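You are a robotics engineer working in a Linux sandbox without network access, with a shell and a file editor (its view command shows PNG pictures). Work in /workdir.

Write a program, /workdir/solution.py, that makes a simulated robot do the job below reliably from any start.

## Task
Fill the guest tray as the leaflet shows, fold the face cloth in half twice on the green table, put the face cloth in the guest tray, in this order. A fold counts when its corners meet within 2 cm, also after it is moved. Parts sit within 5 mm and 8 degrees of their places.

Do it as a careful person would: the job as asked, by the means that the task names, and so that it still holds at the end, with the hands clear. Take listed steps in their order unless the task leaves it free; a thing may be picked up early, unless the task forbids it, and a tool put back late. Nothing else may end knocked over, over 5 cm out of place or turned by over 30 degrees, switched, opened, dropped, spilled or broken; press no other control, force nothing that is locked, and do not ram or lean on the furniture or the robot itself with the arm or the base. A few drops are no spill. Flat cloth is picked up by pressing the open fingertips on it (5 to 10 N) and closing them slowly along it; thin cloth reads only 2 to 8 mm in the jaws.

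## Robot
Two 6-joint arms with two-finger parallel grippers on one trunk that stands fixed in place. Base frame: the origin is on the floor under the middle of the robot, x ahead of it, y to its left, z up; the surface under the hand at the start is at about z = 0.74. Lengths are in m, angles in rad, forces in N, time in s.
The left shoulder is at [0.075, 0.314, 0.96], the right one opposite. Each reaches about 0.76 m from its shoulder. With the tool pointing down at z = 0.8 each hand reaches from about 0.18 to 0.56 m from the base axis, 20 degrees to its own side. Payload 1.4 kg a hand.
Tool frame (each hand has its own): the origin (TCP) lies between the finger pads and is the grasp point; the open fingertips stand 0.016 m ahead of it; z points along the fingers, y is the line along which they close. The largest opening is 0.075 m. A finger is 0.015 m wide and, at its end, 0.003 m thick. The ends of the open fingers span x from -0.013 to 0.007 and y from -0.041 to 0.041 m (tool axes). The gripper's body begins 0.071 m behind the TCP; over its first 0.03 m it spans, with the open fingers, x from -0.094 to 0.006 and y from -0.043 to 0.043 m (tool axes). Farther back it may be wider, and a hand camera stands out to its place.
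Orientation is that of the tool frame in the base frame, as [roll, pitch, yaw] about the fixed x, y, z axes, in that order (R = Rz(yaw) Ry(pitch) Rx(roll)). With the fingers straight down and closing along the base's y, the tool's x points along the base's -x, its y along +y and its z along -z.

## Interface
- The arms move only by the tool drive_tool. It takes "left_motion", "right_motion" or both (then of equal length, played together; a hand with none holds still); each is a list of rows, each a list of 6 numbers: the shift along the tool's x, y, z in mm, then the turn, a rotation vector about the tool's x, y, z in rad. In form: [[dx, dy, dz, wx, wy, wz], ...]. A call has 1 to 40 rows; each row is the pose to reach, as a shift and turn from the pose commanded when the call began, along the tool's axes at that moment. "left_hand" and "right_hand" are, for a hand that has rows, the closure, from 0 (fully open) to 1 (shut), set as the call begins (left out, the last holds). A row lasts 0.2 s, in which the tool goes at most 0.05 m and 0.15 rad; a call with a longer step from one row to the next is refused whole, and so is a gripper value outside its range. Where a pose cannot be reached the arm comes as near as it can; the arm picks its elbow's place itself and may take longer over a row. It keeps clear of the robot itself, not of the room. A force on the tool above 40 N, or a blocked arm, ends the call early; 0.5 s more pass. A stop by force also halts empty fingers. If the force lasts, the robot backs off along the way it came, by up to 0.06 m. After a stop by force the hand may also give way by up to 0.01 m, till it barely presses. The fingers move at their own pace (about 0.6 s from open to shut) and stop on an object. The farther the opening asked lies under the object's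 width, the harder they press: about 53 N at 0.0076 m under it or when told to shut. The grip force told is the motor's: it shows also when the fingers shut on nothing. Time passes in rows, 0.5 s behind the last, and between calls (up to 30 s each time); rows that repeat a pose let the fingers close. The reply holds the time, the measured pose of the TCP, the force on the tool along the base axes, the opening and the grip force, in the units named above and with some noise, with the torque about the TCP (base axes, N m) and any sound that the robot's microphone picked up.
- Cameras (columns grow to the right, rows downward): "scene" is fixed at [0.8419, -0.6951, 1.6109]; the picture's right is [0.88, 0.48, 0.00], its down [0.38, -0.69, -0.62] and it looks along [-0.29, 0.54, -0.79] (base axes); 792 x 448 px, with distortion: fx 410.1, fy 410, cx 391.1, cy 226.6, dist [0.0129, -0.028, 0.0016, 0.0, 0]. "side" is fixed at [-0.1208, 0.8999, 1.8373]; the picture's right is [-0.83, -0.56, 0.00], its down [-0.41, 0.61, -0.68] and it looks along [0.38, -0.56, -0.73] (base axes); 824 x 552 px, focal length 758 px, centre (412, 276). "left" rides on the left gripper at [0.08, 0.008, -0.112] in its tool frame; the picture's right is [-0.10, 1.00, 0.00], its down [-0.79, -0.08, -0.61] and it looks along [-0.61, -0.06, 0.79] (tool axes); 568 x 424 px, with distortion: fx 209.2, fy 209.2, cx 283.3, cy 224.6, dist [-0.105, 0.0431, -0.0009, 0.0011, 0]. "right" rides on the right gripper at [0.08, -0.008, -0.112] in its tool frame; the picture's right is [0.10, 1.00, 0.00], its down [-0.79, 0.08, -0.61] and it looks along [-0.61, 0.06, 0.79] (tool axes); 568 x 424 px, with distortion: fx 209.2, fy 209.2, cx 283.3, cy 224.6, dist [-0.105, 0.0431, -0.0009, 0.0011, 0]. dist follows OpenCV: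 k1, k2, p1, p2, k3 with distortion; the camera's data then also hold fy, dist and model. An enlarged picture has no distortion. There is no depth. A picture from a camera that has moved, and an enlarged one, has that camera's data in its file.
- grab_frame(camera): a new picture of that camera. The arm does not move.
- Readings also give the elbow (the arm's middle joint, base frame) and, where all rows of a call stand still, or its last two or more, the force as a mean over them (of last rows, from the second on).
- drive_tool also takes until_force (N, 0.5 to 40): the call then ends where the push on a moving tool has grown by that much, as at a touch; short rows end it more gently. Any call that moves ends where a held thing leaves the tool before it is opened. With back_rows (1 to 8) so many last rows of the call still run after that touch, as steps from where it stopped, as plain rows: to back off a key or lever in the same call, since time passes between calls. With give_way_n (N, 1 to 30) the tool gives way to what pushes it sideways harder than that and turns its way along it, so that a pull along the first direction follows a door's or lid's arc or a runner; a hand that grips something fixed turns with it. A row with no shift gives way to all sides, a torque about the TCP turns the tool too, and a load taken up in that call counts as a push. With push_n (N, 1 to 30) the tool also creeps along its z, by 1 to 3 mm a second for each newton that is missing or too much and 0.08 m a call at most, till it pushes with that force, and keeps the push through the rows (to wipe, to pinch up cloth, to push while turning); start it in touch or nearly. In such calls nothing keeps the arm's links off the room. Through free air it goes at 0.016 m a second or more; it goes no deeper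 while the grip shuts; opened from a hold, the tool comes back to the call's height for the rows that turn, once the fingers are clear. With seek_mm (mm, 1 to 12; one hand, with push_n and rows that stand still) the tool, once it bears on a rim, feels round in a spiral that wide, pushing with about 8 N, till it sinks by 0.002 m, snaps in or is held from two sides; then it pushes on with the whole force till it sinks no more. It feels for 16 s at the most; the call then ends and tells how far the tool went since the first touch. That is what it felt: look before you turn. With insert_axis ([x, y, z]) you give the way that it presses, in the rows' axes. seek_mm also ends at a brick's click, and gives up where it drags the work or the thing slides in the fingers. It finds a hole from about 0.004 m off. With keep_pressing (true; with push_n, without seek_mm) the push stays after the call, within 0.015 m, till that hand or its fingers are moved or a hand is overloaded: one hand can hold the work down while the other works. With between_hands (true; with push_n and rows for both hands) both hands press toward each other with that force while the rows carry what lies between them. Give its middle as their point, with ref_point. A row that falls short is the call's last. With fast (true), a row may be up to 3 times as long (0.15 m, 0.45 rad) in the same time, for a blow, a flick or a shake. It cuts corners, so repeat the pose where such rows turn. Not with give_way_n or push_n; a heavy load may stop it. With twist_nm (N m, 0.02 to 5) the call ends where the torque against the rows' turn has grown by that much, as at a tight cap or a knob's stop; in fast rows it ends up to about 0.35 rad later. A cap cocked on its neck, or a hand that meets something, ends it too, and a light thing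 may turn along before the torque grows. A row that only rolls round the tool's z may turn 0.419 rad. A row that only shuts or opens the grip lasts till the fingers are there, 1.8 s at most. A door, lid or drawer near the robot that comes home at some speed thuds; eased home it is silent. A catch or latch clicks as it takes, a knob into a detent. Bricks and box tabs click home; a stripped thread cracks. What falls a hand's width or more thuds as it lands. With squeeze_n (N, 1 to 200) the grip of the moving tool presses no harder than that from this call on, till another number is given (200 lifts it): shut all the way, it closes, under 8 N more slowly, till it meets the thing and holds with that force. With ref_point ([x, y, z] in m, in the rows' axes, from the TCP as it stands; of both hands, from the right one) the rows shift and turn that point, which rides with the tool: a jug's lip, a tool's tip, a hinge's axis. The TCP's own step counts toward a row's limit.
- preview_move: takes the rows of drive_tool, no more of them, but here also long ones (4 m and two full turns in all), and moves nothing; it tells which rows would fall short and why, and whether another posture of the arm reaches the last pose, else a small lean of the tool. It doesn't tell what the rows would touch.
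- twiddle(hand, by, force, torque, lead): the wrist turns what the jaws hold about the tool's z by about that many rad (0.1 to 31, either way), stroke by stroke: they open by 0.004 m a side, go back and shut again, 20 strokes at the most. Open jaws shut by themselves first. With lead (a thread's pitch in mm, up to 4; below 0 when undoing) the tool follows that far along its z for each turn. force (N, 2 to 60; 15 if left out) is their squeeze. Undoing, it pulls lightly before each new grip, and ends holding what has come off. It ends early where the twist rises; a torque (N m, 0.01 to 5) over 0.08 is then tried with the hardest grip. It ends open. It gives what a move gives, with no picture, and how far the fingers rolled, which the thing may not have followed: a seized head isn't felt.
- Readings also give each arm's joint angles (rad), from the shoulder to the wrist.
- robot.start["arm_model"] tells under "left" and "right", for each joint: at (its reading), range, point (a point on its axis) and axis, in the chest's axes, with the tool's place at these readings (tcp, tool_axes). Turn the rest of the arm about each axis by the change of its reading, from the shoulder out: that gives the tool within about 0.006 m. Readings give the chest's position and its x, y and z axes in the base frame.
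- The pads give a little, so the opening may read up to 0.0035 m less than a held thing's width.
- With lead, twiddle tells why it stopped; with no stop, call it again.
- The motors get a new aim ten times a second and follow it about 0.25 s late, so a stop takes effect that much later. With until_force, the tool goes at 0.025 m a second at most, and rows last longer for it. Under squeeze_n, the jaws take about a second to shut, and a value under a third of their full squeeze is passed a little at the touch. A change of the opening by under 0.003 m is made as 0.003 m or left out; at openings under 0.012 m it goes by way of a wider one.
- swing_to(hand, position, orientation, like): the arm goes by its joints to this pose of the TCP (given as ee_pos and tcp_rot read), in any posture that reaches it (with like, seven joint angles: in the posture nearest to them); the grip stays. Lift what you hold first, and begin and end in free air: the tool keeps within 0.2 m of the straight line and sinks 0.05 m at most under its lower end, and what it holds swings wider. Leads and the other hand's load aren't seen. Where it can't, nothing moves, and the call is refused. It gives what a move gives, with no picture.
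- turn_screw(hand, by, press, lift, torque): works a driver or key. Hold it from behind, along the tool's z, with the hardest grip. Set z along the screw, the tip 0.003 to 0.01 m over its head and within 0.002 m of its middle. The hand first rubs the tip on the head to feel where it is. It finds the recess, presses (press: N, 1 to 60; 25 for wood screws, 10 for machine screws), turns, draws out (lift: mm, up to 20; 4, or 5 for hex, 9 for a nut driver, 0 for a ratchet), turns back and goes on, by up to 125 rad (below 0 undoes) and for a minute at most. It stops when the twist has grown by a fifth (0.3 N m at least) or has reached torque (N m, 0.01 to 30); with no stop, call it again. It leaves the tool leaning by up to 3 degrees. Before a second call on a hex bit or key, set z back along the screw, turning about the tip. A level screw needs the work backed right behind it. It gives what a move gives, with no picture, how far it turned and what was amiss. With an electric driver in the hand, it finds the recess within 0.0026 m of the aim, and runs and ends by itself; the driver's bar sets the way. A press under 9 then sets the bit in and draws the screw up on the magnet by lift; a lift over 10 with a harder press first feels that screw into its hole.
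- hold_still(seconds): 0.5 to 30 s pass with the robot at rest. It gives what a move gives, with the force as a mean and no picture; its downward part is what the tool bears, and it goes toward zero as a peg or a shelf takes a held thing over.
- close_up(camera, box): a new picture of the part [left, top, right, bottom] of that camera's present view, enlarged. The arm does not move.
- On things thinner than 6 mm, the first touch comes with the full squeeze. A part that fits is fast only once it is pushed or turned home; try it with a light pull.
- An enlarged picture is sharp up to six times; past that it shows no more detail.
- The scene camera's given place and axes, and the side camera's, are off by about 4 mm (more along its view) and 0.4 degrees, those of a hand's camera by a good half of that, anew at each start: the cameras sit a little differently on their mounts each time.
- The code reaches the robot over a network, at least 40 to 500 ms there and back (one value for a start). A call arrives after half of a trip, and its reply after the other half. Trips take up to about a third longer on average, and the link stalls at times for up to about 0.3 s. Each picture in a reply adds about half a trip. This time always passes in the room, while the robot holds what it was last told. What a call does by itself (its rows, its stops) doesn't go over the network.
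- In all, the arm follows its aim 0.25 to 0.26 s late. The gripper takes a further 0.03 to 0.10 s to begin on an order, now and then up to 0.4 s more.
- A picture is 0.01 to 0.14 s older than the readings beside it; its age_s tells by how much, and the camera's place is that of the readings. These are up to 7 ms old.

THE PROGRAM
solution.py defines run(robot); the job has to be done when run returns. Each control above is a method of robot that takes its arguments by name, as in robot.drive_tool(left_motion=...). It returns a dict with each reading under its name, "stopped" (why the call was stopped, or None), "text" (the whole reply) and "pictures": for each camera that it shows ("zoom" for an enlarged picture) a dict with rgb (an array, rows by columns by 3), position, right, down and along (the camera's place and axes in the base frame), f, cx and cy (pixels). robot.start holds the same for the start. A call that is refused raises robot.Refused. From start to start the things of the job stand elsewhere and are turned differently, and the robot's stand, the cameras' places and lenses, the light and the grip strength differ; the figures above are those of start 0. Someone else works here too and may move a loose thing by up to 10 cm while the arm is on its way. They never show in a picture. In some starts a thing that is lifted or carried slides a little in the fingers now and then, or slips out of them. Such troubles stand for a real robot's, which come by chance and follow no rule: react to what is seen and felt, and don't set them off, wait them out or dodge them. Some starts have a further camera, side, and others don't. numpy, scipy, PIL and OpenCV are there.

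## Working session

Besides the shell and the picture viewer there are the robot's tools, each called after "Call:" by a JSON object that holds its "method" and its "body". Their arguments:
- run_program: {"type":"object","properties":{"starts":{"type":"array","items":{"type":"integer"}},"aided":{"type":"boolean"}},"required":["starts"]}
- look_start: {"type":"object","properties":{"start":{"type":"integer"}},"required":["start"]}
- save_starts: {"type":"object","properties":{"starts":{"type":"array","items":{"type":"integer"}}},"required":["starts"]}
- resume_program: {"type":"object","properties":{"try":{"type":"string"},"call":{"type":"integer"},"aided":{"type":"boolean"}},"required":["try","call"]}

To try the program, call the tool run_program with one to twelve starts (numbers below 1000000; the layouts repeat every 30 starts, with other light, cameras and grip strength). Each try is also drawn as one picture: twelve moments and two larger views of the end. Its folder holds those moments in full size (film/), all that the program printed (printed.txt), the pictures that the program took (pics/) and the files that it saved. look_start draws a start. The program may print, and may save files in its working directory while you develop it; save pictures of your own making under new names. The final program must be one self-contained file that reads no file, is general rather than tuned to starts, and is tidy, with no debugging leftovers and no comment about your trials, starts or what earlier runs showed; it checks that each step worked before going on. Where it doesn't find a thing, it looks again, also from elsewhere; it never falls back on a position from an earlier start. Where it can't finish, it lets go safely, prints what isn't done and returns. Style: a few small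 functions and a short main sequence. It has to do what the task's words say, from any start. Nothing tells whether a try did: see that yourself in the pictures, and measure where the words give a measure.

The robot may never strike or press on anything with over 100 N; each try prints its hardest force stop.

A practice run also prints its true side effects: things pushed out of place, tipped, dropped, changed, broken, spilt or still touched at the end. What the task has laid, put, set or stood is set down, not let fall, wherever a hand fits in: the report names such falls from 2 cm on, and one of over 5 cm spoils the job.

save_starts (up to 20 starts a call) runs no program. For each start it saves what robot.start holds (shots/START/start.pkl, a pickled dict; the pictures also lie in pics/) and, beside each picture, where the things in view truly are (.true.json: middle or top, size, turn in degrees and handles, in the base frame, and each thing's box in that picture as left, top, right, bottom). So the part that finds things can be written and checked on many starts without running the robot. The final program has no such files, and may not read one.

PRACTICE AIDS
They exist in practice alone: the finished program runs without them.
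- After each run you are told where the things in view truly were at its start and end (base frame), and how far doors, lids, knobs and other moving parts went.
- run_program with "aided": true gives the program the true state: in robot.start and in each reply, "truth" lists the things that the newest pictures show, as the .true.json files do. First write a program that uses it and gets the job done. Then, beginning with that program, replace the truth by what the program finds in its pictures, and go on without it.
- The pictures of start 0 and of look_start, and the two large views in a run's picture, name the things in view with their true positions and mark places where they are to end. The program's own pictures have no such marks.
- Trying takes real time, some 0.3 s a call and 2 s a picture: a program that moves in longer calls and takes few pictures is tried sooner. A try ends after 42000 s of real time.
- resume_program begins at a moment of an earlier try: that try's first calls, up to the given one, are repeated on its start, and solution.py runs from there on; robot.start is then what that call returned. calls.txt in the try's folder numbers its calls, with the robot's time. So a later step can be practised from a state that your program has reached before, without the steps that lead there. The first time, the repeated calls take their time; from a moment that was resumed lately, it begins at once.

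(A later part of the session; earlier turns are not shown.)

```bash
cd /workdir && cat src/scene.py src/outline.py src/handle.py src/spread.py
```

```text
# ----------------------------------------------------------------- the scene

class Heap:
    """The space that the crumpled cloth may fill: what looks like cloth from somewhere and bare from nowhere."""

    def __init__(self, cells, shots):
        self.cells = cells[self.filled(cells, shots) > 0.5]
        self.tree = cKDTree(np.r_[self.cells, [[0, 0, 0]]])

    @staticmethod
    def filled(cells, shots):
        cloth = bare = 0
        for shot in shots:
            c, seen = shot.colours(shot.project(cells)), shot.sees(cells)
            cloth = cloth + seen * is_cloth(c) * ramp(c[:, 2], -1.8, -1.4) / min(len(shots), 2)
            bare = np.maximum(bare, seen * (1 - is_cloth(c)) * ramp(c[:, 1], 0.15, 0.05) * np.maximum(is_table(c), ramp(c[:, 0], 0.2, 0.3)))
        return np.minimum(cloth, 1) - 2 * bare

    def clearance(self, points):
        """Distance to the cloth, which may be brushed."""
        gap = np.minimum(self.tree.query(points, distance_upper_bound=0.06)[0], 0.06) - 0.006
        return np.maximum(gap, 0.009 + 0.3 * gap)


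class Scene:
    """Where everything is."""

    def __init__(self, rig, table, tray, leaflet):
        self.rig, self.table, self.tray, self.leaflet = rig, table, tray, leaflet
        self.parts, self.heap = make_parts(), None

    def spots(self, step, inset=0.0):
        """A grid on the table around the leaflet."""
        spots = self.table.world(at_level(block(inset - self.table.size / 2, self.table.size / 2 - inset, step), 0))
        return spots[self.leaflet.clearance(spots) > inset]

    def clearances(self, points, but=None):
        """Distances from points to each thing on the table."""
        return [points[..., 2] - TABLE_Z, self.tray.clearance(points), self.leaflet.clearance(points) - 0.012,
                *[part.clearance(points) - 0.003 for part in self.parts if part.frame and part is not but],
                *([self.heap.clearance(points)] if self.heap and self.heap is not but else [])]

    def room(self, arm, q, gap=None, but=None, neighbour=None):
        """What is free around the links, the fingers, the gripper's body and the load, thing by thing."""
        solids = arm.solids(q, gap)
        groups = [np.concatenate(solids[a:b]) for a, b in ((1, 3), (3, 9), (9, 13))]
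        if arm.load:
            but = arm.load
            origin, axes = carried(arm.pose(q), arm.hold)
            groups.append(but.corners[::4] @ axes.T + origin)
        points, firsts = np.concatenate(groups), np.cumsum([0] + [len(group) for group in groups[:-1]])
        gaps = np.minimum.reduceat(self.clearances(points, but) + [self.rig.clearance(arm, points, neighbour)], firsts, 1)
        return gaps - [0.008, 0.001, 0.007, 0.0][:len(groups)]

    def seat(self, part):
        """Where a part's foot belongs, and how deep it lies under the rim around it."""
        if part.name == "soap":
            return self.parts[0].world([0, 0, 0.006]), 0.016
        return self.tray.world([*self.tray.pockets[part.name][:2], self.tray.floor]), self.tray.deck - self.tray.floor

    def locate(self, part, shots):
        """Find a loose part where it was or else anywhere on the table; tells whether it is seen."""
        def evidence(pose):
            part.put(*pose)
            share = fit_part(part, shots, 0.005)
            origin, axes = part.pose()
            return share + likeness(part, shots, origin[None], axes[:, 2])[0], (origin, axes)
        before = part.frame and part.pose()
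        best = evidence((at_level(before[0], TABLE_Z), np.eye(3))) if before else (0, None)
        if best[0] < 1.1:
            spots = self.spots(0.006)
            found = peaks(spots, likeness(part, shots, spots, UP), 4, 0.015)
            best = max([best] + [evidence((spot, np.eye(3))) for spot, score in found if score > 0.2], key=first)
        pose = best[1] if best[0] > 0.92 else before
        log("locate", part.name, best[0], pose and pose[0])
        part.frame = None
        if pose:
            part.put(*pose)
        return best[0] > 0.92

    def follow_tray(self, shots, place=None):
        """Fit the tray, with what is in it, where it was or at a new place; tells whether it is there."""
        stowed = [part for part in self.parts if part.stowed]
        places = [self.tray.local(part.pose()[0]) for part in stowed]
        tray = Tray(place or self.tray.place.value, [part.name for part in stowed])
        reach = max((0.015 if place else 0.008) * shot.scale(tray.pose()[0]) for shot in shots)
        share = refine(shots, [tray], [tray.place] + [shot.error for shot in shots if shot.arm], np.geomspace(max(reach, 4), 2.5, 4))
        log("tray", share, tray.place.value)
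        if share > 0.42:
            self.tray = tray
            for part, place in zip(stowed, places):
                part.put(tray.world(place), part.pose()[1])
        return share > 0.42

    def find_tray_again(self, shots):
        """Look for a tray that was moved, in one shot after the other."""
        turns = self.tray.place.value[2] + np.radians(np.arange(-87, 88, 3))
        return self.follow_tray(shots) or any(
            self.follow_tray(shots, find_oblong(shot, is_wood, Tray.size, TABLE_Z + 0.015, turns)) for shot in shots)

    def loose(self):
        return [part for part in self.parts if not part.stowed and all(arm.load is not part for arm in self.rig.arms)]

    def update(self, shots):
        """Take in new shots; gives the loose parts that they don't show."""
        if len(shots) > 2:
            cells = (self.spots(0.01)[:, None] + np.outer(np.arange(0.004, 0.07, 0.01), UP)).reshape(-1, 3)
            self.heap = Heap(cells, shots)
            log("heap", len(self.heap.cells), self.heap.cells.min(0), self.heap.cells.max(0))
        return [part for part in self.loose() if not self.locate(part, shots)]

    def overview(self):
        return self.rig.look(None, self.table.world(block((-0.35, -0.45, 0), (0.25, 0.45, 0.06), 1)))


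def first(pair):
    return pair[0]


def carried(tool, hold):
    """A held part's pose, from the tool's pose and the tool's pose in the part's frame."""
    axes = tool[1] @ hold[1].T
    return tool[0] - axes @ hold[0], axes


# -------------------------------------------------------------- free movement

DRAWN_IN = np.array([0.0, 0.0, 1.3, 1.4, 0.0, 0.0])
DETOURS = sorted(itertools.product((0, 0.1, 0.25, 0.5, 1), repeat=2), key=sum)


def joint_path(knots, step):
    return [q for a, b in zip(knots, knots[1:]) for q in np.linspace(a, b, 2 + int(np.abs(b - a).max() / step))[1:]]


def route(scene, arm, goal, gap=None):
    """The postures on the most direct way to the goal that keeps clear of everything."""
    def room(postures):
        return min(scene.room(arm, q, gap, neighbour=neighbour).min() for q in postures)
    other = scene.rig.other(arm)
    neighbour = other.bulk(other.goal)
    enough = min(0.02, room([arm.goal, goal]) - 0.002)
    ways = []
    for shares in DETOURS:
        knots = [arm.goal, *[q + share * (DRAWN_IN - q) * [0, 1, 1, 1, 0, 0] for q, share in zip((arm.goal, goal), shares)], goal]
        ways.append((room(joint_path(knots, 0.05)), knots))
        if ways[-1][0] >= enough:
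            break
    least, knots = max(ways, key=first)
    if least < min(enough, 0.003):
        raise Trouble("there is no free way")
    return knots


def travel(scene, arm, goal, gap=None):
    """Bring an arm to rest at a posture."""
    if goal is None:
        raise Trouble("a pose is out of reach")
    if np.abs(goal - arm.goal).max() > 1e-6:
        knots = route(scene, arm, goal, gap)
        path = joint_path(knots, 0.1)
        behind = [q for q in [arm.goal] + path if np.abs(q - goal).max() > 1e-6]
        ending = [goal + share * (behind[-1] - goal) for share in (0.3, 0.06, 0, 0)]
        scene.rig.play({arm: behind[1:] + ending}, gap and {arm: gap})


def make_way(scene, worker=None):
    for arm in scene.rig.arms:
        if arm is not worker:
            travel(scene, arm, arm.parked)


def look_round(scene, places=(0, 2, 7)):
    """Shots from some of each hand's lookouts and from the scene camera."""
    shots = []
    for arm in sorted(scene.rig.arms, key=lambda arm: np.allclose(arm.goal, arm.parked)):
        for place in places:
            travel(scene, arm, lookout(arm, *LOOKOUTS[place]))
            shots.append(scene.rig.look(arm))
        travel(scene, arm, arm.parked)
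    return [scene.overview()] + shots


# ------------------------------------------------------- the cloth's outline

SIDE, CELL = 0.3, 0.002
CLOTH_LOOKOUTS = {"left": (0.25, 0.3, 1.0, 0, -0.15, 0), "right": (0.9, 0.32, 1.0, 0, 0.05, 0)}


def is_purple(c):
    blueness = c[..., 1] + 0.5 * np.minimum(c[..., 0], 0.3) - 0.1 * np.clip(c[..., 2], -1.5, 0.5)
    return ramp(blueness, 0.3, 0.54) * band(c[..., 0], 0.03, 0.1, 0.5, 0.65)


def cloth_outline(scene, shots, height):
    """The outline, anticlockwise, of what looks like cloth at this height in every shot that sees it."""
    spans = [np.arange(-size / 2 - 0.04, size / 2 + 0.04, CELL) for size in scene.table.size]
    cells = scene.table.world(at_level(np.stack(np.meshgrid(*spans), -1), height))
    votes = np.full(cells.shape[:2], 2.0, np.float32)
    for shot in shots:
        if shot.position[0] > scene.leaflet.place.value[0]:
            shot.hide(scene.leaflet.corners(), 0.008)
        pixels = shot.project(cells)
        votes = np.where(shot.open(pixels), np.minimum(votes, sample(shot.painted(is_purple), pixels)), votes)
    mask = cv2.GaussianBlur(votes % 2, (0, 0), 1.0) > 0.5
    loops = cv2.findContours(mask.astype(np.uint8), cv2.RETR_EXTERNAL, cv2.CHAIN_APPROX_NONE)[0]
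    if max(map(cv2.contourArea, loops), default=0) < 0.06 * (SIDE / CELL) ** 2:
        raise Trouble("the cloth is not found")
    loop = max(loops, key=cv2.contourArea)[::-1, 0]
    return along_loop(cells[loop[:, 1], loop[:, 0], :2], CELL)[0]


def see_cloth(scene, height=0.003):
    """The cloth's outline from the scene camera and from both hands."""
    rig = scene.rig
    make_way(scene)
    shots = [scene.overview()]
    rig.swing({arm: lookout(arm, *CLOTH_LOOKOUTS[arm.side]) for arm in rig.arms}, gaps={arm: 0.0 for arm in rig.arms})
    rig.rest()
    shots += [rig.look(arm) for arm in rig.arms]
    rig.swing({arm: arm.parked for arm in rig.arms})
    outline = cloth_outline(scene, shots, height)
    dev_outline(outline, "seen")
    return outline


def share_open(outline):
    return cv2.contourArea(outline.astype(np.float32)) / SIDE ** 2


def leftwards(way):
    return np.asarray(way)[..., 1::-1] * [-1, 1]


def angle_of(way):
    return np.arctan2(way[..., 1], way[..., 0])


def nearest(outline, point):
    return outline[np.linalg.norm(outline - point, axis=1).argmin()]


def quadrangle(outline):
    """Where the four straight sides of an outline meet, anticlockwise from the near right."""
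    corners = cv2.boxPoints(cv2.minAreaRect(outline.astype(np.float32))).astype(float)
    normals = unit(leftwards(np.roll(corners, -1, 0) - corners))
    offsets = np.sum(normals * corners, 1)
    for width in (0.012, 0.006, 0.004):
        misses = outline @ normals.T - offsets
        for i in range(4):
            weights = (np.abs(misses).argmin(1) == i) / (1 + (misses[:, i] / width) ** 2) ** 2 + 1e-9
            normal = np.linalg.eigh(np.cov(outline.T, aweights=weights))[1][:, 0]
            if abs(normal @ normals[i]) > 0.9:
                normals[i] = normal * np.sign(normal @ normals[i])
            offsets[i] = np.average(outline @ normals[i], weights=weights)
    corners = np.array([np.linalg.solve(normals[[i - 1, i]], offsets[[i - 1, i]]) for i in range(4)])
    return np.roll(corners, -corners.sum(1).argmin(), 0)


def side_lengths(corners):
    return np.linalg.norm(np.roll(corners, -1, 0) - corners, axis=1)


def shortfalls(outline, corners):
    """How far the outline stays from each corner."""
    return np.array([np.linalg.norm(nearest(outline, corner) - corner) for corner in corners])


def straight_edges(outline):
    """The ends of the outline's long straight stretches, and how much each end looks like a corner of the cloth."""
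    def bend(reach):
        ahead, behind = (np.roll(outline, int(k * reach / CELL), 0) - outline for k in (-1, 1))
        return wrap(angle_of(ahead) - angle_of(-behind))
    wide, sharp = bend(0.05), bend(0.016)
    likeness = band(wide, 1.0, 1.4, 1.8, 2.3) * ramp(sharp, 0.7, 1.2)
    ends = np.flatnonzero((sharp + wide == ndimage.maximum_filter1d(sharp + wide, 25, mode="wrap")) & (sharp + wide > 0.7))
    ends = np.r_[ends, np.flatnonzero((wide == ndimage.minimum_filter1d(wide, 25, mode="wrap")) & (wide < -0.5))]
    for i, j in itertools.permutations(ends, 2):
        stretch = np.roll(outline, -i, 0)[:(j - i) % len(outline) + 1]
        length = np.linalg.norm(stretch[-1] - stretch[0])
        bulge = np.abs((stretch - stretch[0]) @ leftwards(unit(stretch[-1] - stretch[0]))).max()
        if 0.13 < length < SIDE + 0.015 and bulge < 0.008 + 0.04 * length:
            yield outline[[i, j]], likeness[[i, j]]


# -------------------------------------------------------- handling the cloth

TOE = np.array([0.002, 0.0, TIP])
STIFFNESS = np.array([90, 90, 90, 18, 14, 14])
NIP_SQUEEZE, WIDEST_ROLL = 25, 1.8


def tips_at(spot, height, axes):
    """The tool's pose that has the fingertips at a height over a spot of the table."""
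    return at_level(spot, TABLE_Z + height) - axes @ TOE, axes


def tips(pose):
    return pose[0] + pose[1] @ TOE


def shifted(pose, way):
    return pose[0] + at_level(way, 0.0), pose[1]


def reaching(arm, spot, height, heading):
    """The tool's pose over a spot, rolled towards a heading and leant outwards no more than it has to be."""
    roll = np.clip(heading - arm.bearing(spot), -WIDEST_ROLL, WIDEST_ROLL)
    for lean in sorted(np.arange(-0.6, 1.7, 0.04), key=abs):
        pose = tips_at(spot, height, hand_axes(arm.bearing(spot), lean, roll))
        if arm.solve(*pose, 0.12) is not None:
            return pose
    raise Trouble("a pose is out of reach")


def heading_of(arm, pose):
    """Where the hand's camera faces, as an angle near the arm's bearing."""
    return arm.bearing(pose[0]) + wrap(angle_of(pose[1][:, 1]) - np.pi / 2 - arm.bearing(pose[0]))


def footings(scene, arm, spot, across, gap):
    """The rating and the tool's pose for each way round that the fingertips can stand level on a spot."""
    for heading in angle_of(across) + np.array([np.pi / 2, -np.pi / 2]):
        poses = {lean: tips_at(spot, 0, hand_axes(heading, lean)) for lean in LEANS}
        rated = [(e - lean ** 2, pose) for lean, pose in poses.items() if (e := ease(arm, pose, 0.05)) is not None]
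        if rated:
            rating, pose = max(rated, key=first)
            rating -= crowding(scene, arm, lifted(pose, 0.003), None, gap)
            if rating > -np.inf:
                yield rating, pose


def is_free(scene, ways):
    """Whether the arms can go through equally many poses together and meet nothing but the table top."""
    ways = spaced({arm: [way[0], *way] for arm, way in ways.items()}, 0.05, 0.2)
    paths = {arm: [arm.solve(*pose, 0.01) for pose in way] for arm, way in ways.items()}
    if any(q is None for path in paths.values() for q in path):
        return False
    for arm, path in paths.items():
        other = scene.rig.other(arm)
        for i, q in enumerate(path):
            room = scene.room(arm, q, 0.03, neighbour=other.bulk(paths[other][i]) if other in paths else None)
            room[0, 1] = np.inf
            if room.min() < 0:
                return False
    return True


def pressing(arm, pose, force):
    """The posture to aim at for the fingertips to press down with a force at this pose."""
    q = arm.solve(*pose)
    if q is None:
        raise Trouble("a pose is out of reach")
    levers = jacobian(arm.side, q)
    lift = levers[2] + np.cross(levers[3:].T, pose[1] @ TOE)[:, 2]
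    return np.clip(q - force * lift / STIFFNESS, *arm.limits.T)


def touch_down(scene, poses, gap, force):
    """Press the fingertips on the cloth at poses on the table; gives the poses at which they have met it."""
    rig = scene.rig
    for arm, pose in poses.items():
        travel(scene, arm, arm.solve(*lifted(pose, HOVER)), max(gap, 1e-4))
    rig.follow({arm: [lifted(pose, 0.03)] * 3 for arm, pose in poses.items()}, 0.07)
    for arm, pose in poses.items():
        rig.settle(arm, lifted(pose, 0.03)[0], 0.0025, weights=(1, 1, 0.2), rounds=2)
    rig.follow({arm: [lifted(arm.aim(), -0.03)] * 2 for arm in poses}, 0.06)
    poses = {arm: lifted(pose, arm.pose()[0][2] - pose[0][2] - 0.002) for arm, pose in poses.items()}
    rig.play({arm: [pressing(arm, pose, share * force) for share in (0.5, 1, 1)] for arm, pose in poses.items()})
    log("pressed", [((tips(pose) - TABLE_Z * UP) * 1000, (tips(arm.pose()) - tips(pose)) * 1000, DEV["last"][arm.side + "_wrist_force"]) for arm, pose in poses.items()])
    return poses


def rub(scene, poses, shifts, force, rows, **grip):
    """Move pressing fingertips evenly along the table."""
    shares = [*np.linspace(0, 1, rows + 1)[1:], 1, 1]
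    scene.rig.play({arm: [pressing(arm, shifted(pose, share * shifts[arm]), force) for share in shares]
                    for arm, pose in poses.items()}, **grip)
    return {arm: shifted(pose, shifts[arm]) for arm, pose in poses.items()}


def nip(scene, poses, shifts, gap, force=6):
    """Pinch up the cloth; the hands shift as they close, for one finger to stay where it is."""
    poses = touch_down(scene, poses, gap, force)
    poses = rub(scene, poses, shifts, force, 4, gaps={arm: 0.0 for arm in poses}, squeeze=NIP_SQUEEZE)
    log("shut", [(arm.gap * 1000, (tips(arm.pose()) - tips(pose)) * 1000) for arm, pose in poses.items()])
    carry(scene, {arm: [lifted(pose, 0.005), lifted(pose, 0.025)] for arm, pose in poses.items()})


def carry(scene, ways, speed=0.14):
    """Move the hands that hold the cloth."""
    scene.rig.follow(ways, speed)
    if min(arm.gap for arm in ways) < 0.0007:
        raise Trouble("the cloth is not in the fingers")


def lift_off(scene, arms):
    scene.rig.follow({arm: [lifted(arm.pose(), 0.015), reaching(arm, tips(arm.pose()), 0.09, heading_of(arm, arm.pose()))]
                      for arm in arms}, 0.1)


def release(scene, arms):
    scene.rig.grip({arm: 0.04 for arm in arms})
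    lift_off(scene, arms)


def best_footing(scene, spot, across, gap, shift):
    """The arm and the tool's pose that are best for pressing on a spot and moving on from there."""
    options = [(rating, arm, pose) for arm in scene.rig.arms for rating, pose in footings(scene, arm, spot, across, gap)
               if is_free(scene, {arm: [pose, shifted(pose, shift), lifted(shifted(pose, shift), 0.03)]})]
    if not options:
        raise Trouble("the cloth is out of reach")
    return max(options, key=first)[1:]


def smooth_out(scene, spot, way):
    """Hold the cloth down at a spot with one finger while the other strokes it the given way."""
    arm, pose = best_footing(scene, spot, way, OPENING, way * OPENING / 2)
    tilted = tips_at(spot, 0, spin(at_level(leftwards(way), 0.0) * -0.05) @ pose[1])
    poses = touch_down(scene, {arm: tilted}, 0, 3)
    for gap in np.linspace(0, OPENING, 4)[1:]:
        poses = rub(scene, poses, {arm: way * OPENING / 6}, 3, 1, gaps={arm: gap})
    lift_off(scene, [arm])


# ------------------------------------------------------- spreading the cloth

# How far the hands have gone and how high they are while they lay a hanging cloth down.
LAYING = np.array([(0, 0.33), (0.03, 0.265), (0.11, 0.19), (0.2, 0.11), (0.25, 0.065), (0.295, 0.025), (0.33, 0.009)])


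def work_place(scene):
    """The middle of the near edge of a free square beside the tray."""
    beside = scene.tray.world(Tray.corners)[:, 1].max() + 0.045 + SIDE / 2
    return np.array([max(scene.table.place.value[0] - Table.size[0] / 2 + 0.015, 0.25), max(beside, 0.12)])


def corner_nips(scene, arm, corner, along, inward, gap, bite):
    """The rating, the tool's pose, the closing shift and the point that is held, for each way to pinch a corner."""
    diagonal = unit(along + inward)
    for across, merit in ((diagonal, 0.5), (along, 0), (inward, 0)):
        held = corner + bite * unit(across + diagonal)
        for rating, pose in footings(scene, arm, held - across * gap / 2, across, gap):
            yield rating + merit, pose, across * 0.4 * gap, held


def laying_ways(scene, nips, span, outwards):
    """The poses that take two pinched points up, square them to the robot and lay the cloth down behind them."""
    left, right = (nips[arm][3] for arm in scene.rig.arms)
    start = work_place(scene)
    start[0] = max(start[0] - 0.04, 0.25) if outwards else start[0] + 0.015 + LAYING[-1, 0]
    swerve = wrap(np.pi / 2 - angle_of(left - right))
    stages = [(share, start, height) for share, height in ((0, 0.1), (0.25, 0.22), (0.5, 0.29), (0.75, 0.33))]
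    stages += [(1, start + [gone if outwards else -gone, 0], height) for gone, height in LAYING]
    ways = {}
    for arm, (_, pose, shift, _) in nips.items():
        ways[arm] = [lifted(shifted(pose, shift), 0.03)]
        for share, goal, height in stages:
            half = SIDES[arm.side] * (share * span * unit(left - right) + (1 - share) * (left - right)) / 2
            spot = share * goal + (1 - share) * (left + right) / 2 + turn(2, share * swerve)[:2, :2] @ half
            ways[arm].append(reaching(arm, spot, height, heading_of(arm, pose) + share * swerve))
    return ways


def plan_laying(scene, ends, gap, bite, turn_over=False, whole=False):
    """The pinches at the ends of an edge and the ways on from there, or None."""
    along = unit(ends[1] - ends[0])
    options = []
    for arms in (scene.rig.arms, scene.rig.arms[::-1]):
        swerve = wrap(-SIDES[arms[0].side] * np.pi / 2 - angle_of(along))
        choices = [list(corner_nips(scene, arm, end, sign * along, leftwards(along), gap, bite))
                   for arm, end, sign in zip(arms, ends, (1, -1))] if abs(swerve) < 2.1 else [[]]
        for pair in itertools.product(*choices):
            twists = [abs(heading_of(arm, n[1]) + swerve - arm.bearing(work_place(scene) + [0.15, 0])) for arm, n in zip(arms, pair)]
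            rating = pair[0][0] + pair[1][0] - np.sum(ramp(np.array(twists), 1.4, 3)) * 2
            options.append((rating, dict(zip(arms, pair)), (arms[0] is scene.rig.right) != turn_over))
    for _, nips, outwards in sorted(options, key=first, reverse=True):
        span = np.linalg.norm(np.subtract(*[n[3] for n in nips.values()]))
        span += SIDE - 0.004 - np.linalg.norm(ends[1] - ends[0]) if whole else 0
        with contextlib.suppress(Trouble):
            if is_free(scene, {arm: [n[1], lifted(n[1], HOVER)] for arm, n in nips.items()}):
                ways = laying_ways(scene, nips, span, outwards)
                if is_free(scene, ways):
                    log("laying", ends, "outwards", outwards, "span", span, [(arm.side, n[0], n[2]) for arm, n in nips.items()])
                    return nips, ways
    return None


def take_edge(scene, nips, gap):
    nip(scene, {arm: n[1] for arm, n in nips.items()}, {arm: n[2] for arm, n in nips.items()}, gap)


def lay_by_edge(scene, outline, corners, last, turn_over):
    """Lift the cloth by the likeliest of its own edges and lay it down; gives where it was let go, or None."""
    rated = []
    for ends, likeness in straight_edges(outline):
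        length = np.linalg.norm(ends[1] - ends[0])
        known = [any(np.linalg.norm(end - corner) < 0.05 for corner in corners) for end in ends]
        again = len(last) == 2 and shortfalls(ends, last).max() < 0.06
        rated.append((length + 0.08 * likeness.sum() + 0.1 * any(known) - 0.3 * again, ends, length > 0.26 and likeness.min() > 0.3))
    log("edges", [(r, e) for r, e, _ in sorted(rated, key=first, reverse=True)[:3]])
    for rating, ends, whole in sorted(rated, key=first, reverse=True)[:3]:
        plan = rating > 0.24 and plan_laying(scene, ends, 0.044, 0.03, turn_over, whole)
        if plan:
            dev_mark(ends)
            take_edge(scene, plan[0], 0.044)
            carry(scene, plan[1])
            release(scene, scene.rig.arms)
            return [tips(way[-1])[:2] for way in plan[1].values()]
    return None


def lay_by_tip(scene, outline):
    """Hang the cloth from an outlying point and lay it down with its lowest corner trailing; gives where it was let go."""
    arm, middle, gap = scene.rig.left, outline.mean(0), 0.044
    start, end = work_place(scene) + [[0.02, -0.14], [0.3, 0.2]]
    for tip, _ in peaks(outline, np.linalg.norm(outline - middle, axis=1), 6, 0.05):
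        inward = unit(middle - tip)
        sides = unit(inward - leftwards(inward)), unit(inward + leftwards(inward))
        for _, pose, shift, held in sorted(corner_nips(scene, arm, tip, *sides, gap, 0.03), key=first, reverse=True):
            stages = [(held, 0.1), ((held + start) / 2, 0.33), (start, 0.43)]
            stages += [(start + share * (end - start), height) for share, height in ((0.2, 0.34), (0.55, 0.18), (0.9, 0.03), (1, 0.012))]
            roll = heading_of(arm, pose) - arm.bearing(held)
            try:
                way = [reaching(arm, spot, height, arm.bearing(spot) + roll) for spot, height in stages]
            except Trouble:
                continue
            if is_free(scene, {arm: [lifted(pose, 0.03), *way]}):
                dev_mark([tip])
                nip(scene, {arm: pose}, {arm: shift}, gap)
                carry(scene, {arm: way}, 0.18)
                release(scene, [arm])
                return [end]
    raise Trouble("the cloth is out of reach")


def spread(scene):
    """Lay the cloth out flat; gives its corners."""
    last, corners, best, idle, smoothed = [], [], 0, 0, 0
    for _ in range(20):
        outline = see_cloth(scene)
        square, share = quadrangle(outline), share_open(outline)
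        short = shortfalls(outline, square)
        squarish = np.abs(side_lengths(square) - SIDE).max() < 0.025 and share > 0.85
        log("open", share, side_lengths(square), short)
        if squarish and short.max() < 0.011:
            return square
        if squarish and short.max() < 0.05 and smoothed < 3:
            corner = square[short.argmax()]
            way = unit(corner - nearest(outline, corner))
            dev_mark([corner - way * (2 * short.max() + 0.015), corner])
            smooth_out(scene, corner - way * (2 * short.max() + 0.015), way)
            smoothed += 1
            continue
        best, idle = (share, 0) if share > best + 0.04 else (best, idle + 1)
        if len(last) == 1:
            corners = [outline[np.linalg.norm(outline - last[0], axis=1).argmax()]]
        laid = last and idle < 3 and lay_by_edge(scene, outline, corners, last, smoothed > 1)
        if not laid:
            laid, best = lay_by_tip(scene, outline), 0
        last, corners, smoothed = laid, laid, 0
    raise Trouble("the cloth does not come to lie flat")
```

```bash
cd /workdir && cat src/devhead.py mk.sh mkr.sh par.sh dry.py vw.py; cat /tmp/t.py; cat dev.py; cat src/things.py
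```

```text
import pickle, time, os, traceback
DEV = dict(shots=[], t0=time.time(), calls=0, t=0, truth=None, file=None)
def fmt(a):
    if isinstance(a, (np.ndarray, np.floating, float)): return str(np.round(np.asarray(a, float), 4).tolist())
    if isinstance(a, (list, tuple)): return '[' + ', '.join(map(fmt, a)) + ']'
    return str(a)
def log(*a):
    s = ' '.join(map(fmt, a))
    if DEV['file']: print(f"[c{DEV['calls']} t{DEV['t']:.0f} p{len(DEV['shots'])-1}]", s, file=DEV['file'], flush=True)
    elif DEV.get('say'): print(s)
def keep(shot):
    if DEV['file']: shot.truth = DEV['truth']; shot.call = DEV['calls']; DEV['shots'].append(shot)
class Spy:
    def __init__(s, robot):
        s.r = robot; s.start = robot.start; s.Refused = robot.Refused; DEV['truth'] = robot.start.get('truth'); DEV['file'] = open('log.txt', 'w')
    def __getattr__(s, name):
        def call(**k):
            DEV['calls'] += 1
            o = getattr(s.r, name)(**k)
            DEV['t'] = o.get('t', DEV['t']); DEV['truth'] = o.get('truth', DEV['truth']); DEV['last'] = o
            for line in o['text'].split('\n'):
                if not line.startswith(('left', 'right', 'chest', 't:', 'taken')) and 'times' not in line: log('  >>', line)
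            return o
        return call
def true_things():
    T = {}
    for t in DEV['truth'] or []:
        n = t['name'].split()[-1]
        if 'centre' in t and 'cheese' not in t['name']: T[{'tube': 'balm'}.get(n, n)] = t
    return T
def dump(extra=None):
    S = [dict(rgb=cv2.imencode('.png', s.rgb)[1], position=s.position, axes=s.axes, focal=s.focal, centre=s.centre, dist=s.dist, tint=s.tint,
              hidden=cv2.imencode('.png', s.hidden)[1], cam=s.arm.side if s.arm else 'scene', q=s.q, truth=s.truth, call=s.call, note=getattr(s, 'note', None),
              hands=getattr(s, 'hands', None)) for s in DEV['shots']]
    pickle.dump(dict(shots=S, extra=extra), open('shots.pkl', 'wb'))
    log('real time', round(time.time() - DEV['t0']), 'cpu', round(time.process_time()))

def dev_pose(t):
    return np.array(t['centre']), t['tilt']
def dev_true(part):
    t = true_things().get(part.name)
    return t and [((np.array(t['centre']) - part.world([0, 0, max(t['size'][2], part.height) / 2 if part.name == 'candle' else part.height / 2])) * 1000).round(1), t['tilt']]
def dev_offset(scene, part):
    T = true_things(); t, y = T.get(part.name), T.get('tray')
    if not t or not y: return None
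    seat = np.array(y['centre']) + turn(2, scene.tray.place.value[2]) @ [*Tray.pockets[part.name if part.name != 'soap' else 'dish'][:2], 0]
    return [((np.array(t['centre']) - seat)[:2] * 1000).round(1), 'foot', round((t['foot_top_z'][0] - .74) * 1000), 'tilt', t['tilt']]

def dev_save(scene, name='state.pkl'):
    rig = scene.rig
    D = dict(table=scene.table.place.value, tray=scene.tray.place.value, leaflet=scene.leaflet.place.value, scene_error=rig.scene_error.value,
             tints={(k.side if k else 'scene'): v for k, v in rig.tints.items()}, lenses={k: {a: b for a, b in v.__dict__.items() if a != 'rgb'} for k, v in rig.lenses.items()},
             parts=[(p.frame and p.pose(), p.stowed) for p in scene.parts], calls=DEV['calls'],
             arms=[dict(offsets=a.offsets.value, stand=a.stand.value, mount=a.mount.value, **{k: getattr(a, k) for k in ('way', 'trim', 'goal', 'sent', 'parked', 'eye', 'limits', 'base', 'side')}) for a in rig.arms])
    pickle.dump(D, open(name, 'wb')); log('SAVED', name, DEV['calls'])
def dev_load(robot, D):
    rig = Rig.__new__(Rig); rig.robot = robot; rig.arms = []
    for d in D['arms']:
        a = Arm.__new__(Arm); a.__dict__.update(d); a.load = a.hold = None
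        for k in ('offsets', 'stand', 'mount'): setattr(a, k, Unknown(d[k], 0.001))
        a.read(robot.start); a.parked_bulk = a.bulk(a.parked); rig.arms.append(a)
    rig.left, rig.right = rig.arms; rig.scene_error = Unknown(D['scene_error'], 0.001)
    rig.tints = {getattr(rig, k, None): v for k, v in D['tints'].items()}; rig.lenses = {}
    for k, v in D['lenses'].items(): rig.lenses[k] = View.__new__(View); rig.lenses[k].__dict__.update(v)
    scene = Scene(rig, Table(D['table']), Tray(D['tray']), Leaflet(D['leaflet'])); rig.screen = scene.leaflet
    for p, (pose, stowed) in zip(scene.parts, D['parts']):
        p.stowed = stowed
        if pose: p.put(*pose)
    DEV['calls'] = D['calls']
    return scene
def dev_cloth():
    c = true_things().get('cloth')
    return c and [(np.array(c['own_corners']) * 1000 - [0, 0, 740]).round().astype(int).tolist(), c['lies_open']]
def dev_outline(outline, note):
    if DEV['file']:
        DEV['shots'][-1].note = note; DEV['shots'][-1].hands = DEV['outline'] = dict(outline=outline, marks=[]); log(note, dev_cloth())
def dev_mark(points):
    if DEV['file']: DEV['outline']['marks'] = np.array(points)
#!/bin/bash
# mk.sh exp/file.py : dev build
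cd /workdir; (for f in $(cat src/ORDER); do cat src/$f.py; done; cat src/devhead.py; cat "$@") > solution.py; python3 -m py_compile solution.py; date
#!/bin/bash
# mkr.sh exp/file.py state1.pkl ... : dev build for resuming; picks the state whose joint goal matches the start
cd /workdir; X=$1; shift
python3 - "$@" > /tmp/states.py <<'P'
import sys,base64
print("STATES =", [base64.b64encode(open(f,'rb').read()) for f in sys.argv[1:]])
print('''
def dev_resume(robot):
    import base64
    Ds=[pickle.loads(base64.b64decode(s)) for s in STATES]
    pos=np.array(robot.start['pictures']['scene']['position']) if 'scene' in robot.start.get('pictures',{}) else None
    def miss(D):
        m=sum(np.abs(np.delete(robot.start[d['side']+'_joint angles'],2)-d['goal']).sum() for d in D['arms'])
        return m+(100*np.linalg.norm(pos-D['lenses']['scene']['position']) if pos is not None else 0)
    D=min(Ds,key=miss)
    scene=dev_load(Spy(robot),D); log('resumed',[round(miss(D),3) for D in Ds],list(robot.start.get('pictures',{})))
    return scene
''')
P
./mk.sh /tmp/states.py $X
#!/bin/bash
# par.sh cN state "dict(...)"
cd /workdir; echo "PAR=dict($3)" > /tmp/par.py; ./mkr.sh "/tmp/par.py exp/cl.py exp/$1.py" $2 >/dev/null
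"""dry.py RUN SHOT: run a resume build of solution.py with a purely kinematic robot that always shows one picture"""
import sys,os,pickle,base64
D=pickle.load(open(f'/workdir/runs/{sys.argv[1]}/shots.pkl','rb'))['shots'][int(sys.argv[2])]
exec(compile(open('/workdir/solution.py').read(),'/workdir/solution.py','exec'))
os.makedirs('/tmp/dry',exist_ok=True); os.chdir('/tmp/dry')
S=pickle.loads(base64.b64decode(STATES[0]))
class Dry:
    class Refused(Exception): pass
    def __init__(s):
        s.p={d['side']:d['sent'] for d in S['arms']}; s.g={k:.04 for k in s.p}; s.t=0; s.start=s.rep()
    def rep(s):
        pic=dict(rgb=cv2.imdecode(D['rgb'],1),position=D['position'],right=D['axes'][:,0],down=D['axes'][:,1],along=D['axes'][:,2],f=D['focal'][0],cx=D['centre'][0]+.5,cy=D['centre'][1]+.5)
        o=dict(t=s.t,text='t:',stopped=None,truth=D['truth'],pictures={k:pic for k in ('zoom','left','right')})
        for k,p in s.p.items(): o.update({k+'_joint angles':np.insert(inverse(k,*p),2,0),k+'_finger_gap':max(s.g[k],.004),k+'_wrist_force':[0,0,0],k+'_torque':[0,0,0]})
        return o
    def drive_tool(s,**k):
        for a in s.p:
            if a+'_motion' in k:
                r=np.array(k[a+'_motion'][-1]); p,R=s.p[a]; s.p[a]=(p+R@r[:3]/1000,R@spin(r[3:])); n=len(k[a+'_motion'])
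            if a+'_hand' in k: s.g[a]=.075*(1-k[a+'_hand'])
        s.t+=.2*n+.5; return s.rep()
    def grab_frame(s,camera): o=s.rep(); o['pictures'][camera]=o['pictures']['zoom']; return o
    def __getattr__(s,n): return lambda **k:s.rep()
run(Dry()); print(''.join(l[:200] for l in open('log.txt').readlines()[-int(sys.argv[3]) if len(sys.argv)>3 else -2:]))
exec(open('/workdir/dev.py').read())
run,cols,W=sys.argv[1],int(sys.argv[2]),int(sys.argv[3]); S,X=load('runs/'+run)
keys=sys.argv[4:]; ims=[]
for i,s in enumerate(S):
    if not keys or str(i) in keys or s.note in keys:
        im=cv2.resize(s.rgb,(W,int(W*.62)),interpolation=cv2.INTER_AREA); cv2.putText(im,f'{i} {s.note}',(4,14),0,.45,(255,255,255)); ims.append(im)
sheet(ims,cols=cols)
exec(open('/workdir/dev.py').read())
DEV['say']=0
for s in range(30):
    sc=true_scene(s); sc.heap=None
    for a in sc.rig.arms: a.parked_bulk=a.bulk(a.parked)
    for p in sc.parts: p.put(sc.seat(p)[0],np.eye(3)); p.stowed=True
    w=work_place(sc); Q=w+np.array([[0,-.15],[.3,-.15],[.3,.15],[0,.15]]); t=time.time(); out=[]
    for e,to in ((Q[[3,0]],0),(Q[[3,0]],1),(Q[[0,1]],0),(Q[[1,2]],0),(Q[[2,3]],0),(np.array([Q[0]+[.05,.15],Q[0]+[.05,0]]),0),(np.array([Q[0]+[.05,.03],Q[0]+[.2,.03]]),0)):
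        P=plan_laying(sc,e,.044,.03,to); out.append('-' if not P else '%.1f'%sum(n[0] for n in P[0].values()))
    print(s,w.round(2),*out,round(time.time()-t))
import pickle,glob,json,sys,time
for f in open('/workdir/src/ORDER').read().split(): exec(compile(open(f'/workdir/src/{f}.py').read(),f'/workdir/src/{f}.py','exec'))
exec(open('/workdir/src/devhead.py').read())
sys.path.insert(0,'/workdir')
from mont import mont
np.set_printoptions(precision=4,suppress=True,linewidth=200)
def joints(o,side): return np.delete(np.array(o[side+'_joint angles']),2)
def truth(s):
    T={}
    for k in (s%30,s%30+30):
      for f in glob.glob(f'/workdir/shots/{k}/pics/*.true.json'):
        for t in json.load(open(f))['things']:
            n=t['name'].split()[-1]
            if 'cheese' in t['name']: continue
            if n=='tray' and 'top' in t: n='bay'
            T[{'tube':'balm'}.get(n,n)]=dict(t,c=np.array(t.get('centre',t.get('top'))))
    return T
class FakeRobot:
    class Refused(Exception): pass
    def __init__(s,k): s.start=pickle.load(open(f'/workdir/shots/{k}/start.pkl','rb'))
    def swing_to(s,**k): return s.start
    def grab_frame(s,camera): return s.start
    def close_up(s,camera,box): return dict(pictures=dict(zoom=s.start['pictures'][camera]))
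def load(run):
    """shots of a run as Shot objects with frozen poses"""
    D=pickle.load(open(f'{run}/shots.pkl','rb')); out=[]
    for d in D['shots']:
        s=Shot.__new__(Shot); s.__dict__.update(d); s.rgb=cv2.imdecode(d['rgb'],1); s.hidden=cv2.imdecode(d['hidden'],0)
        s.size=np.array(s.rgb.shape[1::-1]); s.arm=None; s.given=(s.position,s.axes); s.error=Unknown(np.zeros(6),[0.0007]*3+[0.0025]*3); s.unknowns=[s.error]
        s.screen=Leaflet(D['extra']['leaflet']); out.append(s)
    return out,D['extra']
def ready(s):
    s.smooth=cv2.GaussianBlur(s.rgb.astype(np.float32),(0,0),0.8); return s
def dots(im,shot,P,col,r=0):
    for u in shot.project(P).reshape(-1,2):
        if shot.inside(u): cv2.circle(im,(int(round(u[0])),int(round(u[1]))),r,col,-1)
def overlay(shot,bodies,hid=True):
    im=shot.rgb.copy()
    if hid: im[cv2.morphologyEx(shot.hidden,cv2.MORPH_GRADIENT,np.ones((2,2)))>0]=(255,0,255)
    for b in bodies:
        o,R=b.pose()
        if hasattr(b,'outlines'):
            for P,_,_ in b.outlines((shot.position-o)@R): dots(im,shot,P@R.T+o,(0,255,255))
        else: dots(im,shot,b.corners(),(0,0,255),2)
    return im
def show(p,u,Z=300):
    m=Match(u,p,3); r=.04*u.scale(p.middle()); c=u.project(p.middle()); k=Z/2/r
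    im=cv2.warpAffine(u.rgb,np.array([[k,0,Z/2-k*c[0]],[0,k,Z/2-k*c[1]]]),(Z,Z),flags=cv2.INTER_CUBIC)
    for Q,_,_ in p.outlines(p.local(u.position)):
        for v in (u.project(p.world(Q))-c)*k+Z/2: cv2.circle(im,tuple(v.round().astype(int)),1,(255,0,255),-1)
    for v in (m.pixels-c)*k+Z/2: cv2.circle(im,tuple(v.round().astype(int)),1,(0,255,255),-1)
    return im
def sheet(ims,name='v/s.png',cols=6):
    ims=list(ims); ims+=[ims[0]*0]*(-len(ims)%cols)
    cv2.imwrite(name,np.vstack([np.hstack(ims[i:i+cols]) for i in range(0,len(ims),cols)])[:,:,::-1])

def true_scene(s):
    rig=Rig(FakeRobot(s)); T=truth(s)
    for a in rig.arms: a.parked=a.goal=a.q=parking_posture(rig,a)
    T.setdefault('leaflet',dict(c=T['table']['c']+[.23,-.1,0],yaw=-90))
    yaw=lambda n:np.radians(T[n]['yaw'])
    sc=Scene(rig,Table([*T['table']['c'][:2],0]),Tray([*T['tray']['c'][:2],yaw('tray')]),Leaflet([*T['leaflet']['c'][:2],(yaw('leaflet')+np.pi/4)%(np.pi/2)-np.pi/4])); rig.screen=sc.leaflet
    for p in sc.parts: p.put(at_level(T[p.name]['c'],TABLE_Z),np.eye(3))
    h=sc.heap=Heap.__new__(Heap); C=np.array(T['cloth']['corners']+T['cloth']['own_corners'])[:,:2].astype(np.float32); H=cv2.convexHull(C)
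    h.cells=np.array([[*g[:2],z] for g in sc.spots(.01) for d in [cv2.pointPolygonTest(H,tuple(g[:2]),True)+.015] if d>0 for z in np.arange(.744,min(T['cloth']['top_z'],.76+d),.01)]); h.tree=cKDTree(h.cells)
    return sc


# -------------------------------------------------------- table, tray, leaflet

class Slab:
    """Something that stands level, at x, y and a turn."""

    def __init__(self, place):
        self.place = Unknown(place, [0.02, 0.02, 0.1])

    def pose(self):
        return at_level(self.place.value, TABLE_Z), turn(2, self.place.value[2])

    def world(self, points):
        origin, axes = self.pose()
        return np.asarray(points) @ axes.T + origin

    def local(self, points):
        origin, axes = self.pose()
        return (points - origin) @ axes


def box_distance(points, low, high):
    out = np.maximum(np.subtract(low, points), points - high)
    return np.linalg.norm(np.maximum(out, 0), axis=-1) + np.minimum(out.max(-1), 0)


class Table(Slab):
    size = np.array([0.7, 0.9])

    def outlines(self, eye):
        return [(*along_loop(at_level(oblong(*self.size), -0.001), 0.012),
                 lambda inner, outer: is_table(inner) * ramp(outer[..., 0], 0.15, 0.3))]

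    def inset(self, points):
        """How far points lie inside the table's edge."""
        return -box_distance(self.local(at_level(points, TABLE_Z))[..., :2], -self.size / 2, self.size / 2)


class Tray(Slab):
    size, height, deck, floor, bay = np.array([0.216, 0.32]), 0.026, 0.018, 0.006, (0.0, -0.052)
    pockets = {"dish": (-0.06, 0.1, 0.029), "pot": (0.02, 0.124, 0.021),
               "candle": (0.074, 0.082, 0.0185), "balm": (0.008, 0.068, 0.009)}
    corners = np.concatenate([at_level(oblong(*size), 0.0), at_level(oblong(*size), height - 0.0004)])

    def __init__(self, place, filled=()):
        super().__init__(place)
        self.filled = filled

    def covers(self, points, margin=0.0):
        return box_distance(self.local(points)[..., :2], -self.size / 2, self.size / 2) < margin

    def rim(self, name):
        x, y, radius = self.pockets[name]
        return at_level(ring(radius) + [x, y], self.deck)

    def outlines(self, eye):
        def sunk(inner, outer):
            return is_wood(outer) * ramp(outer[..., 2] - inner[..., 2], 0.03, 0.2) * ramp(inner[..., 0], 0.14, 0.24)
        return [(*silhouette(self.corners, eye, 0.006), lambda inner, outer: is_wood(inner) * is_table(outer)),
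                *[(*along_loop(self.rim(name), 0.003), sunk) for name in self.pockets if name not in self.filled]]

    def clearance(self, points):
        """Distance to the rim and to the deck with the pockets."""
        p = self.local(points)
        x, y = self.size / 2
        mirrored = np.concatenate([np.abs(p[..., :2]), p[..., 2:]], -1)
        return np.minimum.reduce([box_distance(mirrored, (x - 0.008, -y, -1), (x, y, self.height)),
                                  box_distance(mirrored, (-x, y - 0.008, -1), (x, y, self.height)),
                                  box_distance(p, (-x, 0.048, -1), (x, y, self.deck))])


class Leaflet(Slab):
    sheet = np.array([[-0.096, -0.21, 0], [-0.096, 0.21, 0], [0.04, 0.21, 0.265], [0.04, -0.21, 0.265]])

    def corners(self):
        return self.world(np.r_[along_loop(self.sheet, 0.05)[0], self.sheet, [[0.096, -0.21, 0], [0.096, 0.21, 0]]])

    def clearance(self, points):
        x, y, z = np.moveaxis(self.local(points), -1, 0)
        return np.maximum.reduce([np.abs(y) - 0.21, z - 0.265, x - 0.096, 0.457 * z - 0.89 * (x + 0.096)])


def find_oblong(shot, evidence, size, z, turns):
    """The place of an oblong that has the evidence inside it and not around it."""
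    step = 0.005
    grid = np.stack(np.meshgrid(np.arange(0, 1.2, step), np.arange(-0.75, 0.75, step), indexing="ij"), -1)
    pixels = shot.project(at_level(grid, z))
    votes = ((evidence(shot.colours(pixels)) - 0.4) * shot.open(pixels)).astype(np.float32)
    span = np.arange(-int(0.6 * np.hypot(*size) / step), int(0.6 * np.hypot(*size) / step) + 1) * step
    best = []
    for angle in turns:
        local = np.stack(np.meshgrid(span, span, indexing="ij"), -1) @ turn(2, angle)[:2, :2]
        out = box_distance(local, -size / 2, size / 2)
        score = cv2.filter2D(votes, -1, (-np.sign(out) * (np.abs(out + 0.01) < 0.035)).astype(np.float32),
                             borderType=cv2.BORDER_CONSTANT)
        best.append((score.max(), *grid.reshape(-1, 2)[score.argmax()], angle))
    return max(best)[1:]


def find_table(shot):
    table = Table(find_oblong(shot, is_table, Table.size, TABLE_Z, np.radians(np.arange(-20, 21, 4))))
    if refine([shot], [table], [table.place], (12, 6, 3)) < 0.15:
        raise Trouble("the table is not found")
    return table


def find_leaflet(shots, table):
    """The place where the sheet covers the table and has table or floor around it."""
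    places = block((-0.05, -0.3, -0.07), (0.3, 0.3, 0.07), 0.01) * [1, 1, 3] + table.place.value
    middle = Leaflet.sheet.mean(0)
    score = 0
    for shot in shots:
        c = shot.colours()
        ground = np.maximum(is_table(c * [1.3, 1.3, 1]), ramp(c[..., 0], 0.5, 0.7)).astype(np.float32)
        for grow, sign in ((0.94, -1), (1.06, 1)):
            x, y, z = (middle + grow * (along_loop(Leaflet.sheet, 0.03)[0] - middle)).T
            cos, sin = np.cos(places[:, 2:]), np.sin(places[:, 2:])
            pixels = shot.project(np.stack([places[:, :1] + cos * x - sin * y, places[:, 1:2] + sin * x + cos * y,
                                            TABLE_Z + z + 0 * cos], -1))
            score = score + sign * np.sum((sample(ground, pixels) - 0.5) * shot.open(pixels), 1)
    return Leaflet(places[score.argmax()])


def find_tray(rig, shot):
    """The tray's place from a wide shot; an enlarged one tells which end has the pockets."""
    x, y, angle = find_oblong(shot, is_wood, Tray.size, TABLE_Z + 0.015, np.radians(np.arange(0, 180, 3)))
    trays = [Tray((x, y, angle + flip)) for flip in (0, np.pi)]
    close = rig.look(shot.arm, trays[0].world(1.15 * Tray.corners))
    shares = [refine([close], [tray], [tray.place], (20, 10, 5, 3)) for tray in trays]
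    log("tray shares", shares)
    if max(shares) < 0.4:
        raise Trouble("the tray is not found")
    return trays[np.argmax(shares)], close
```

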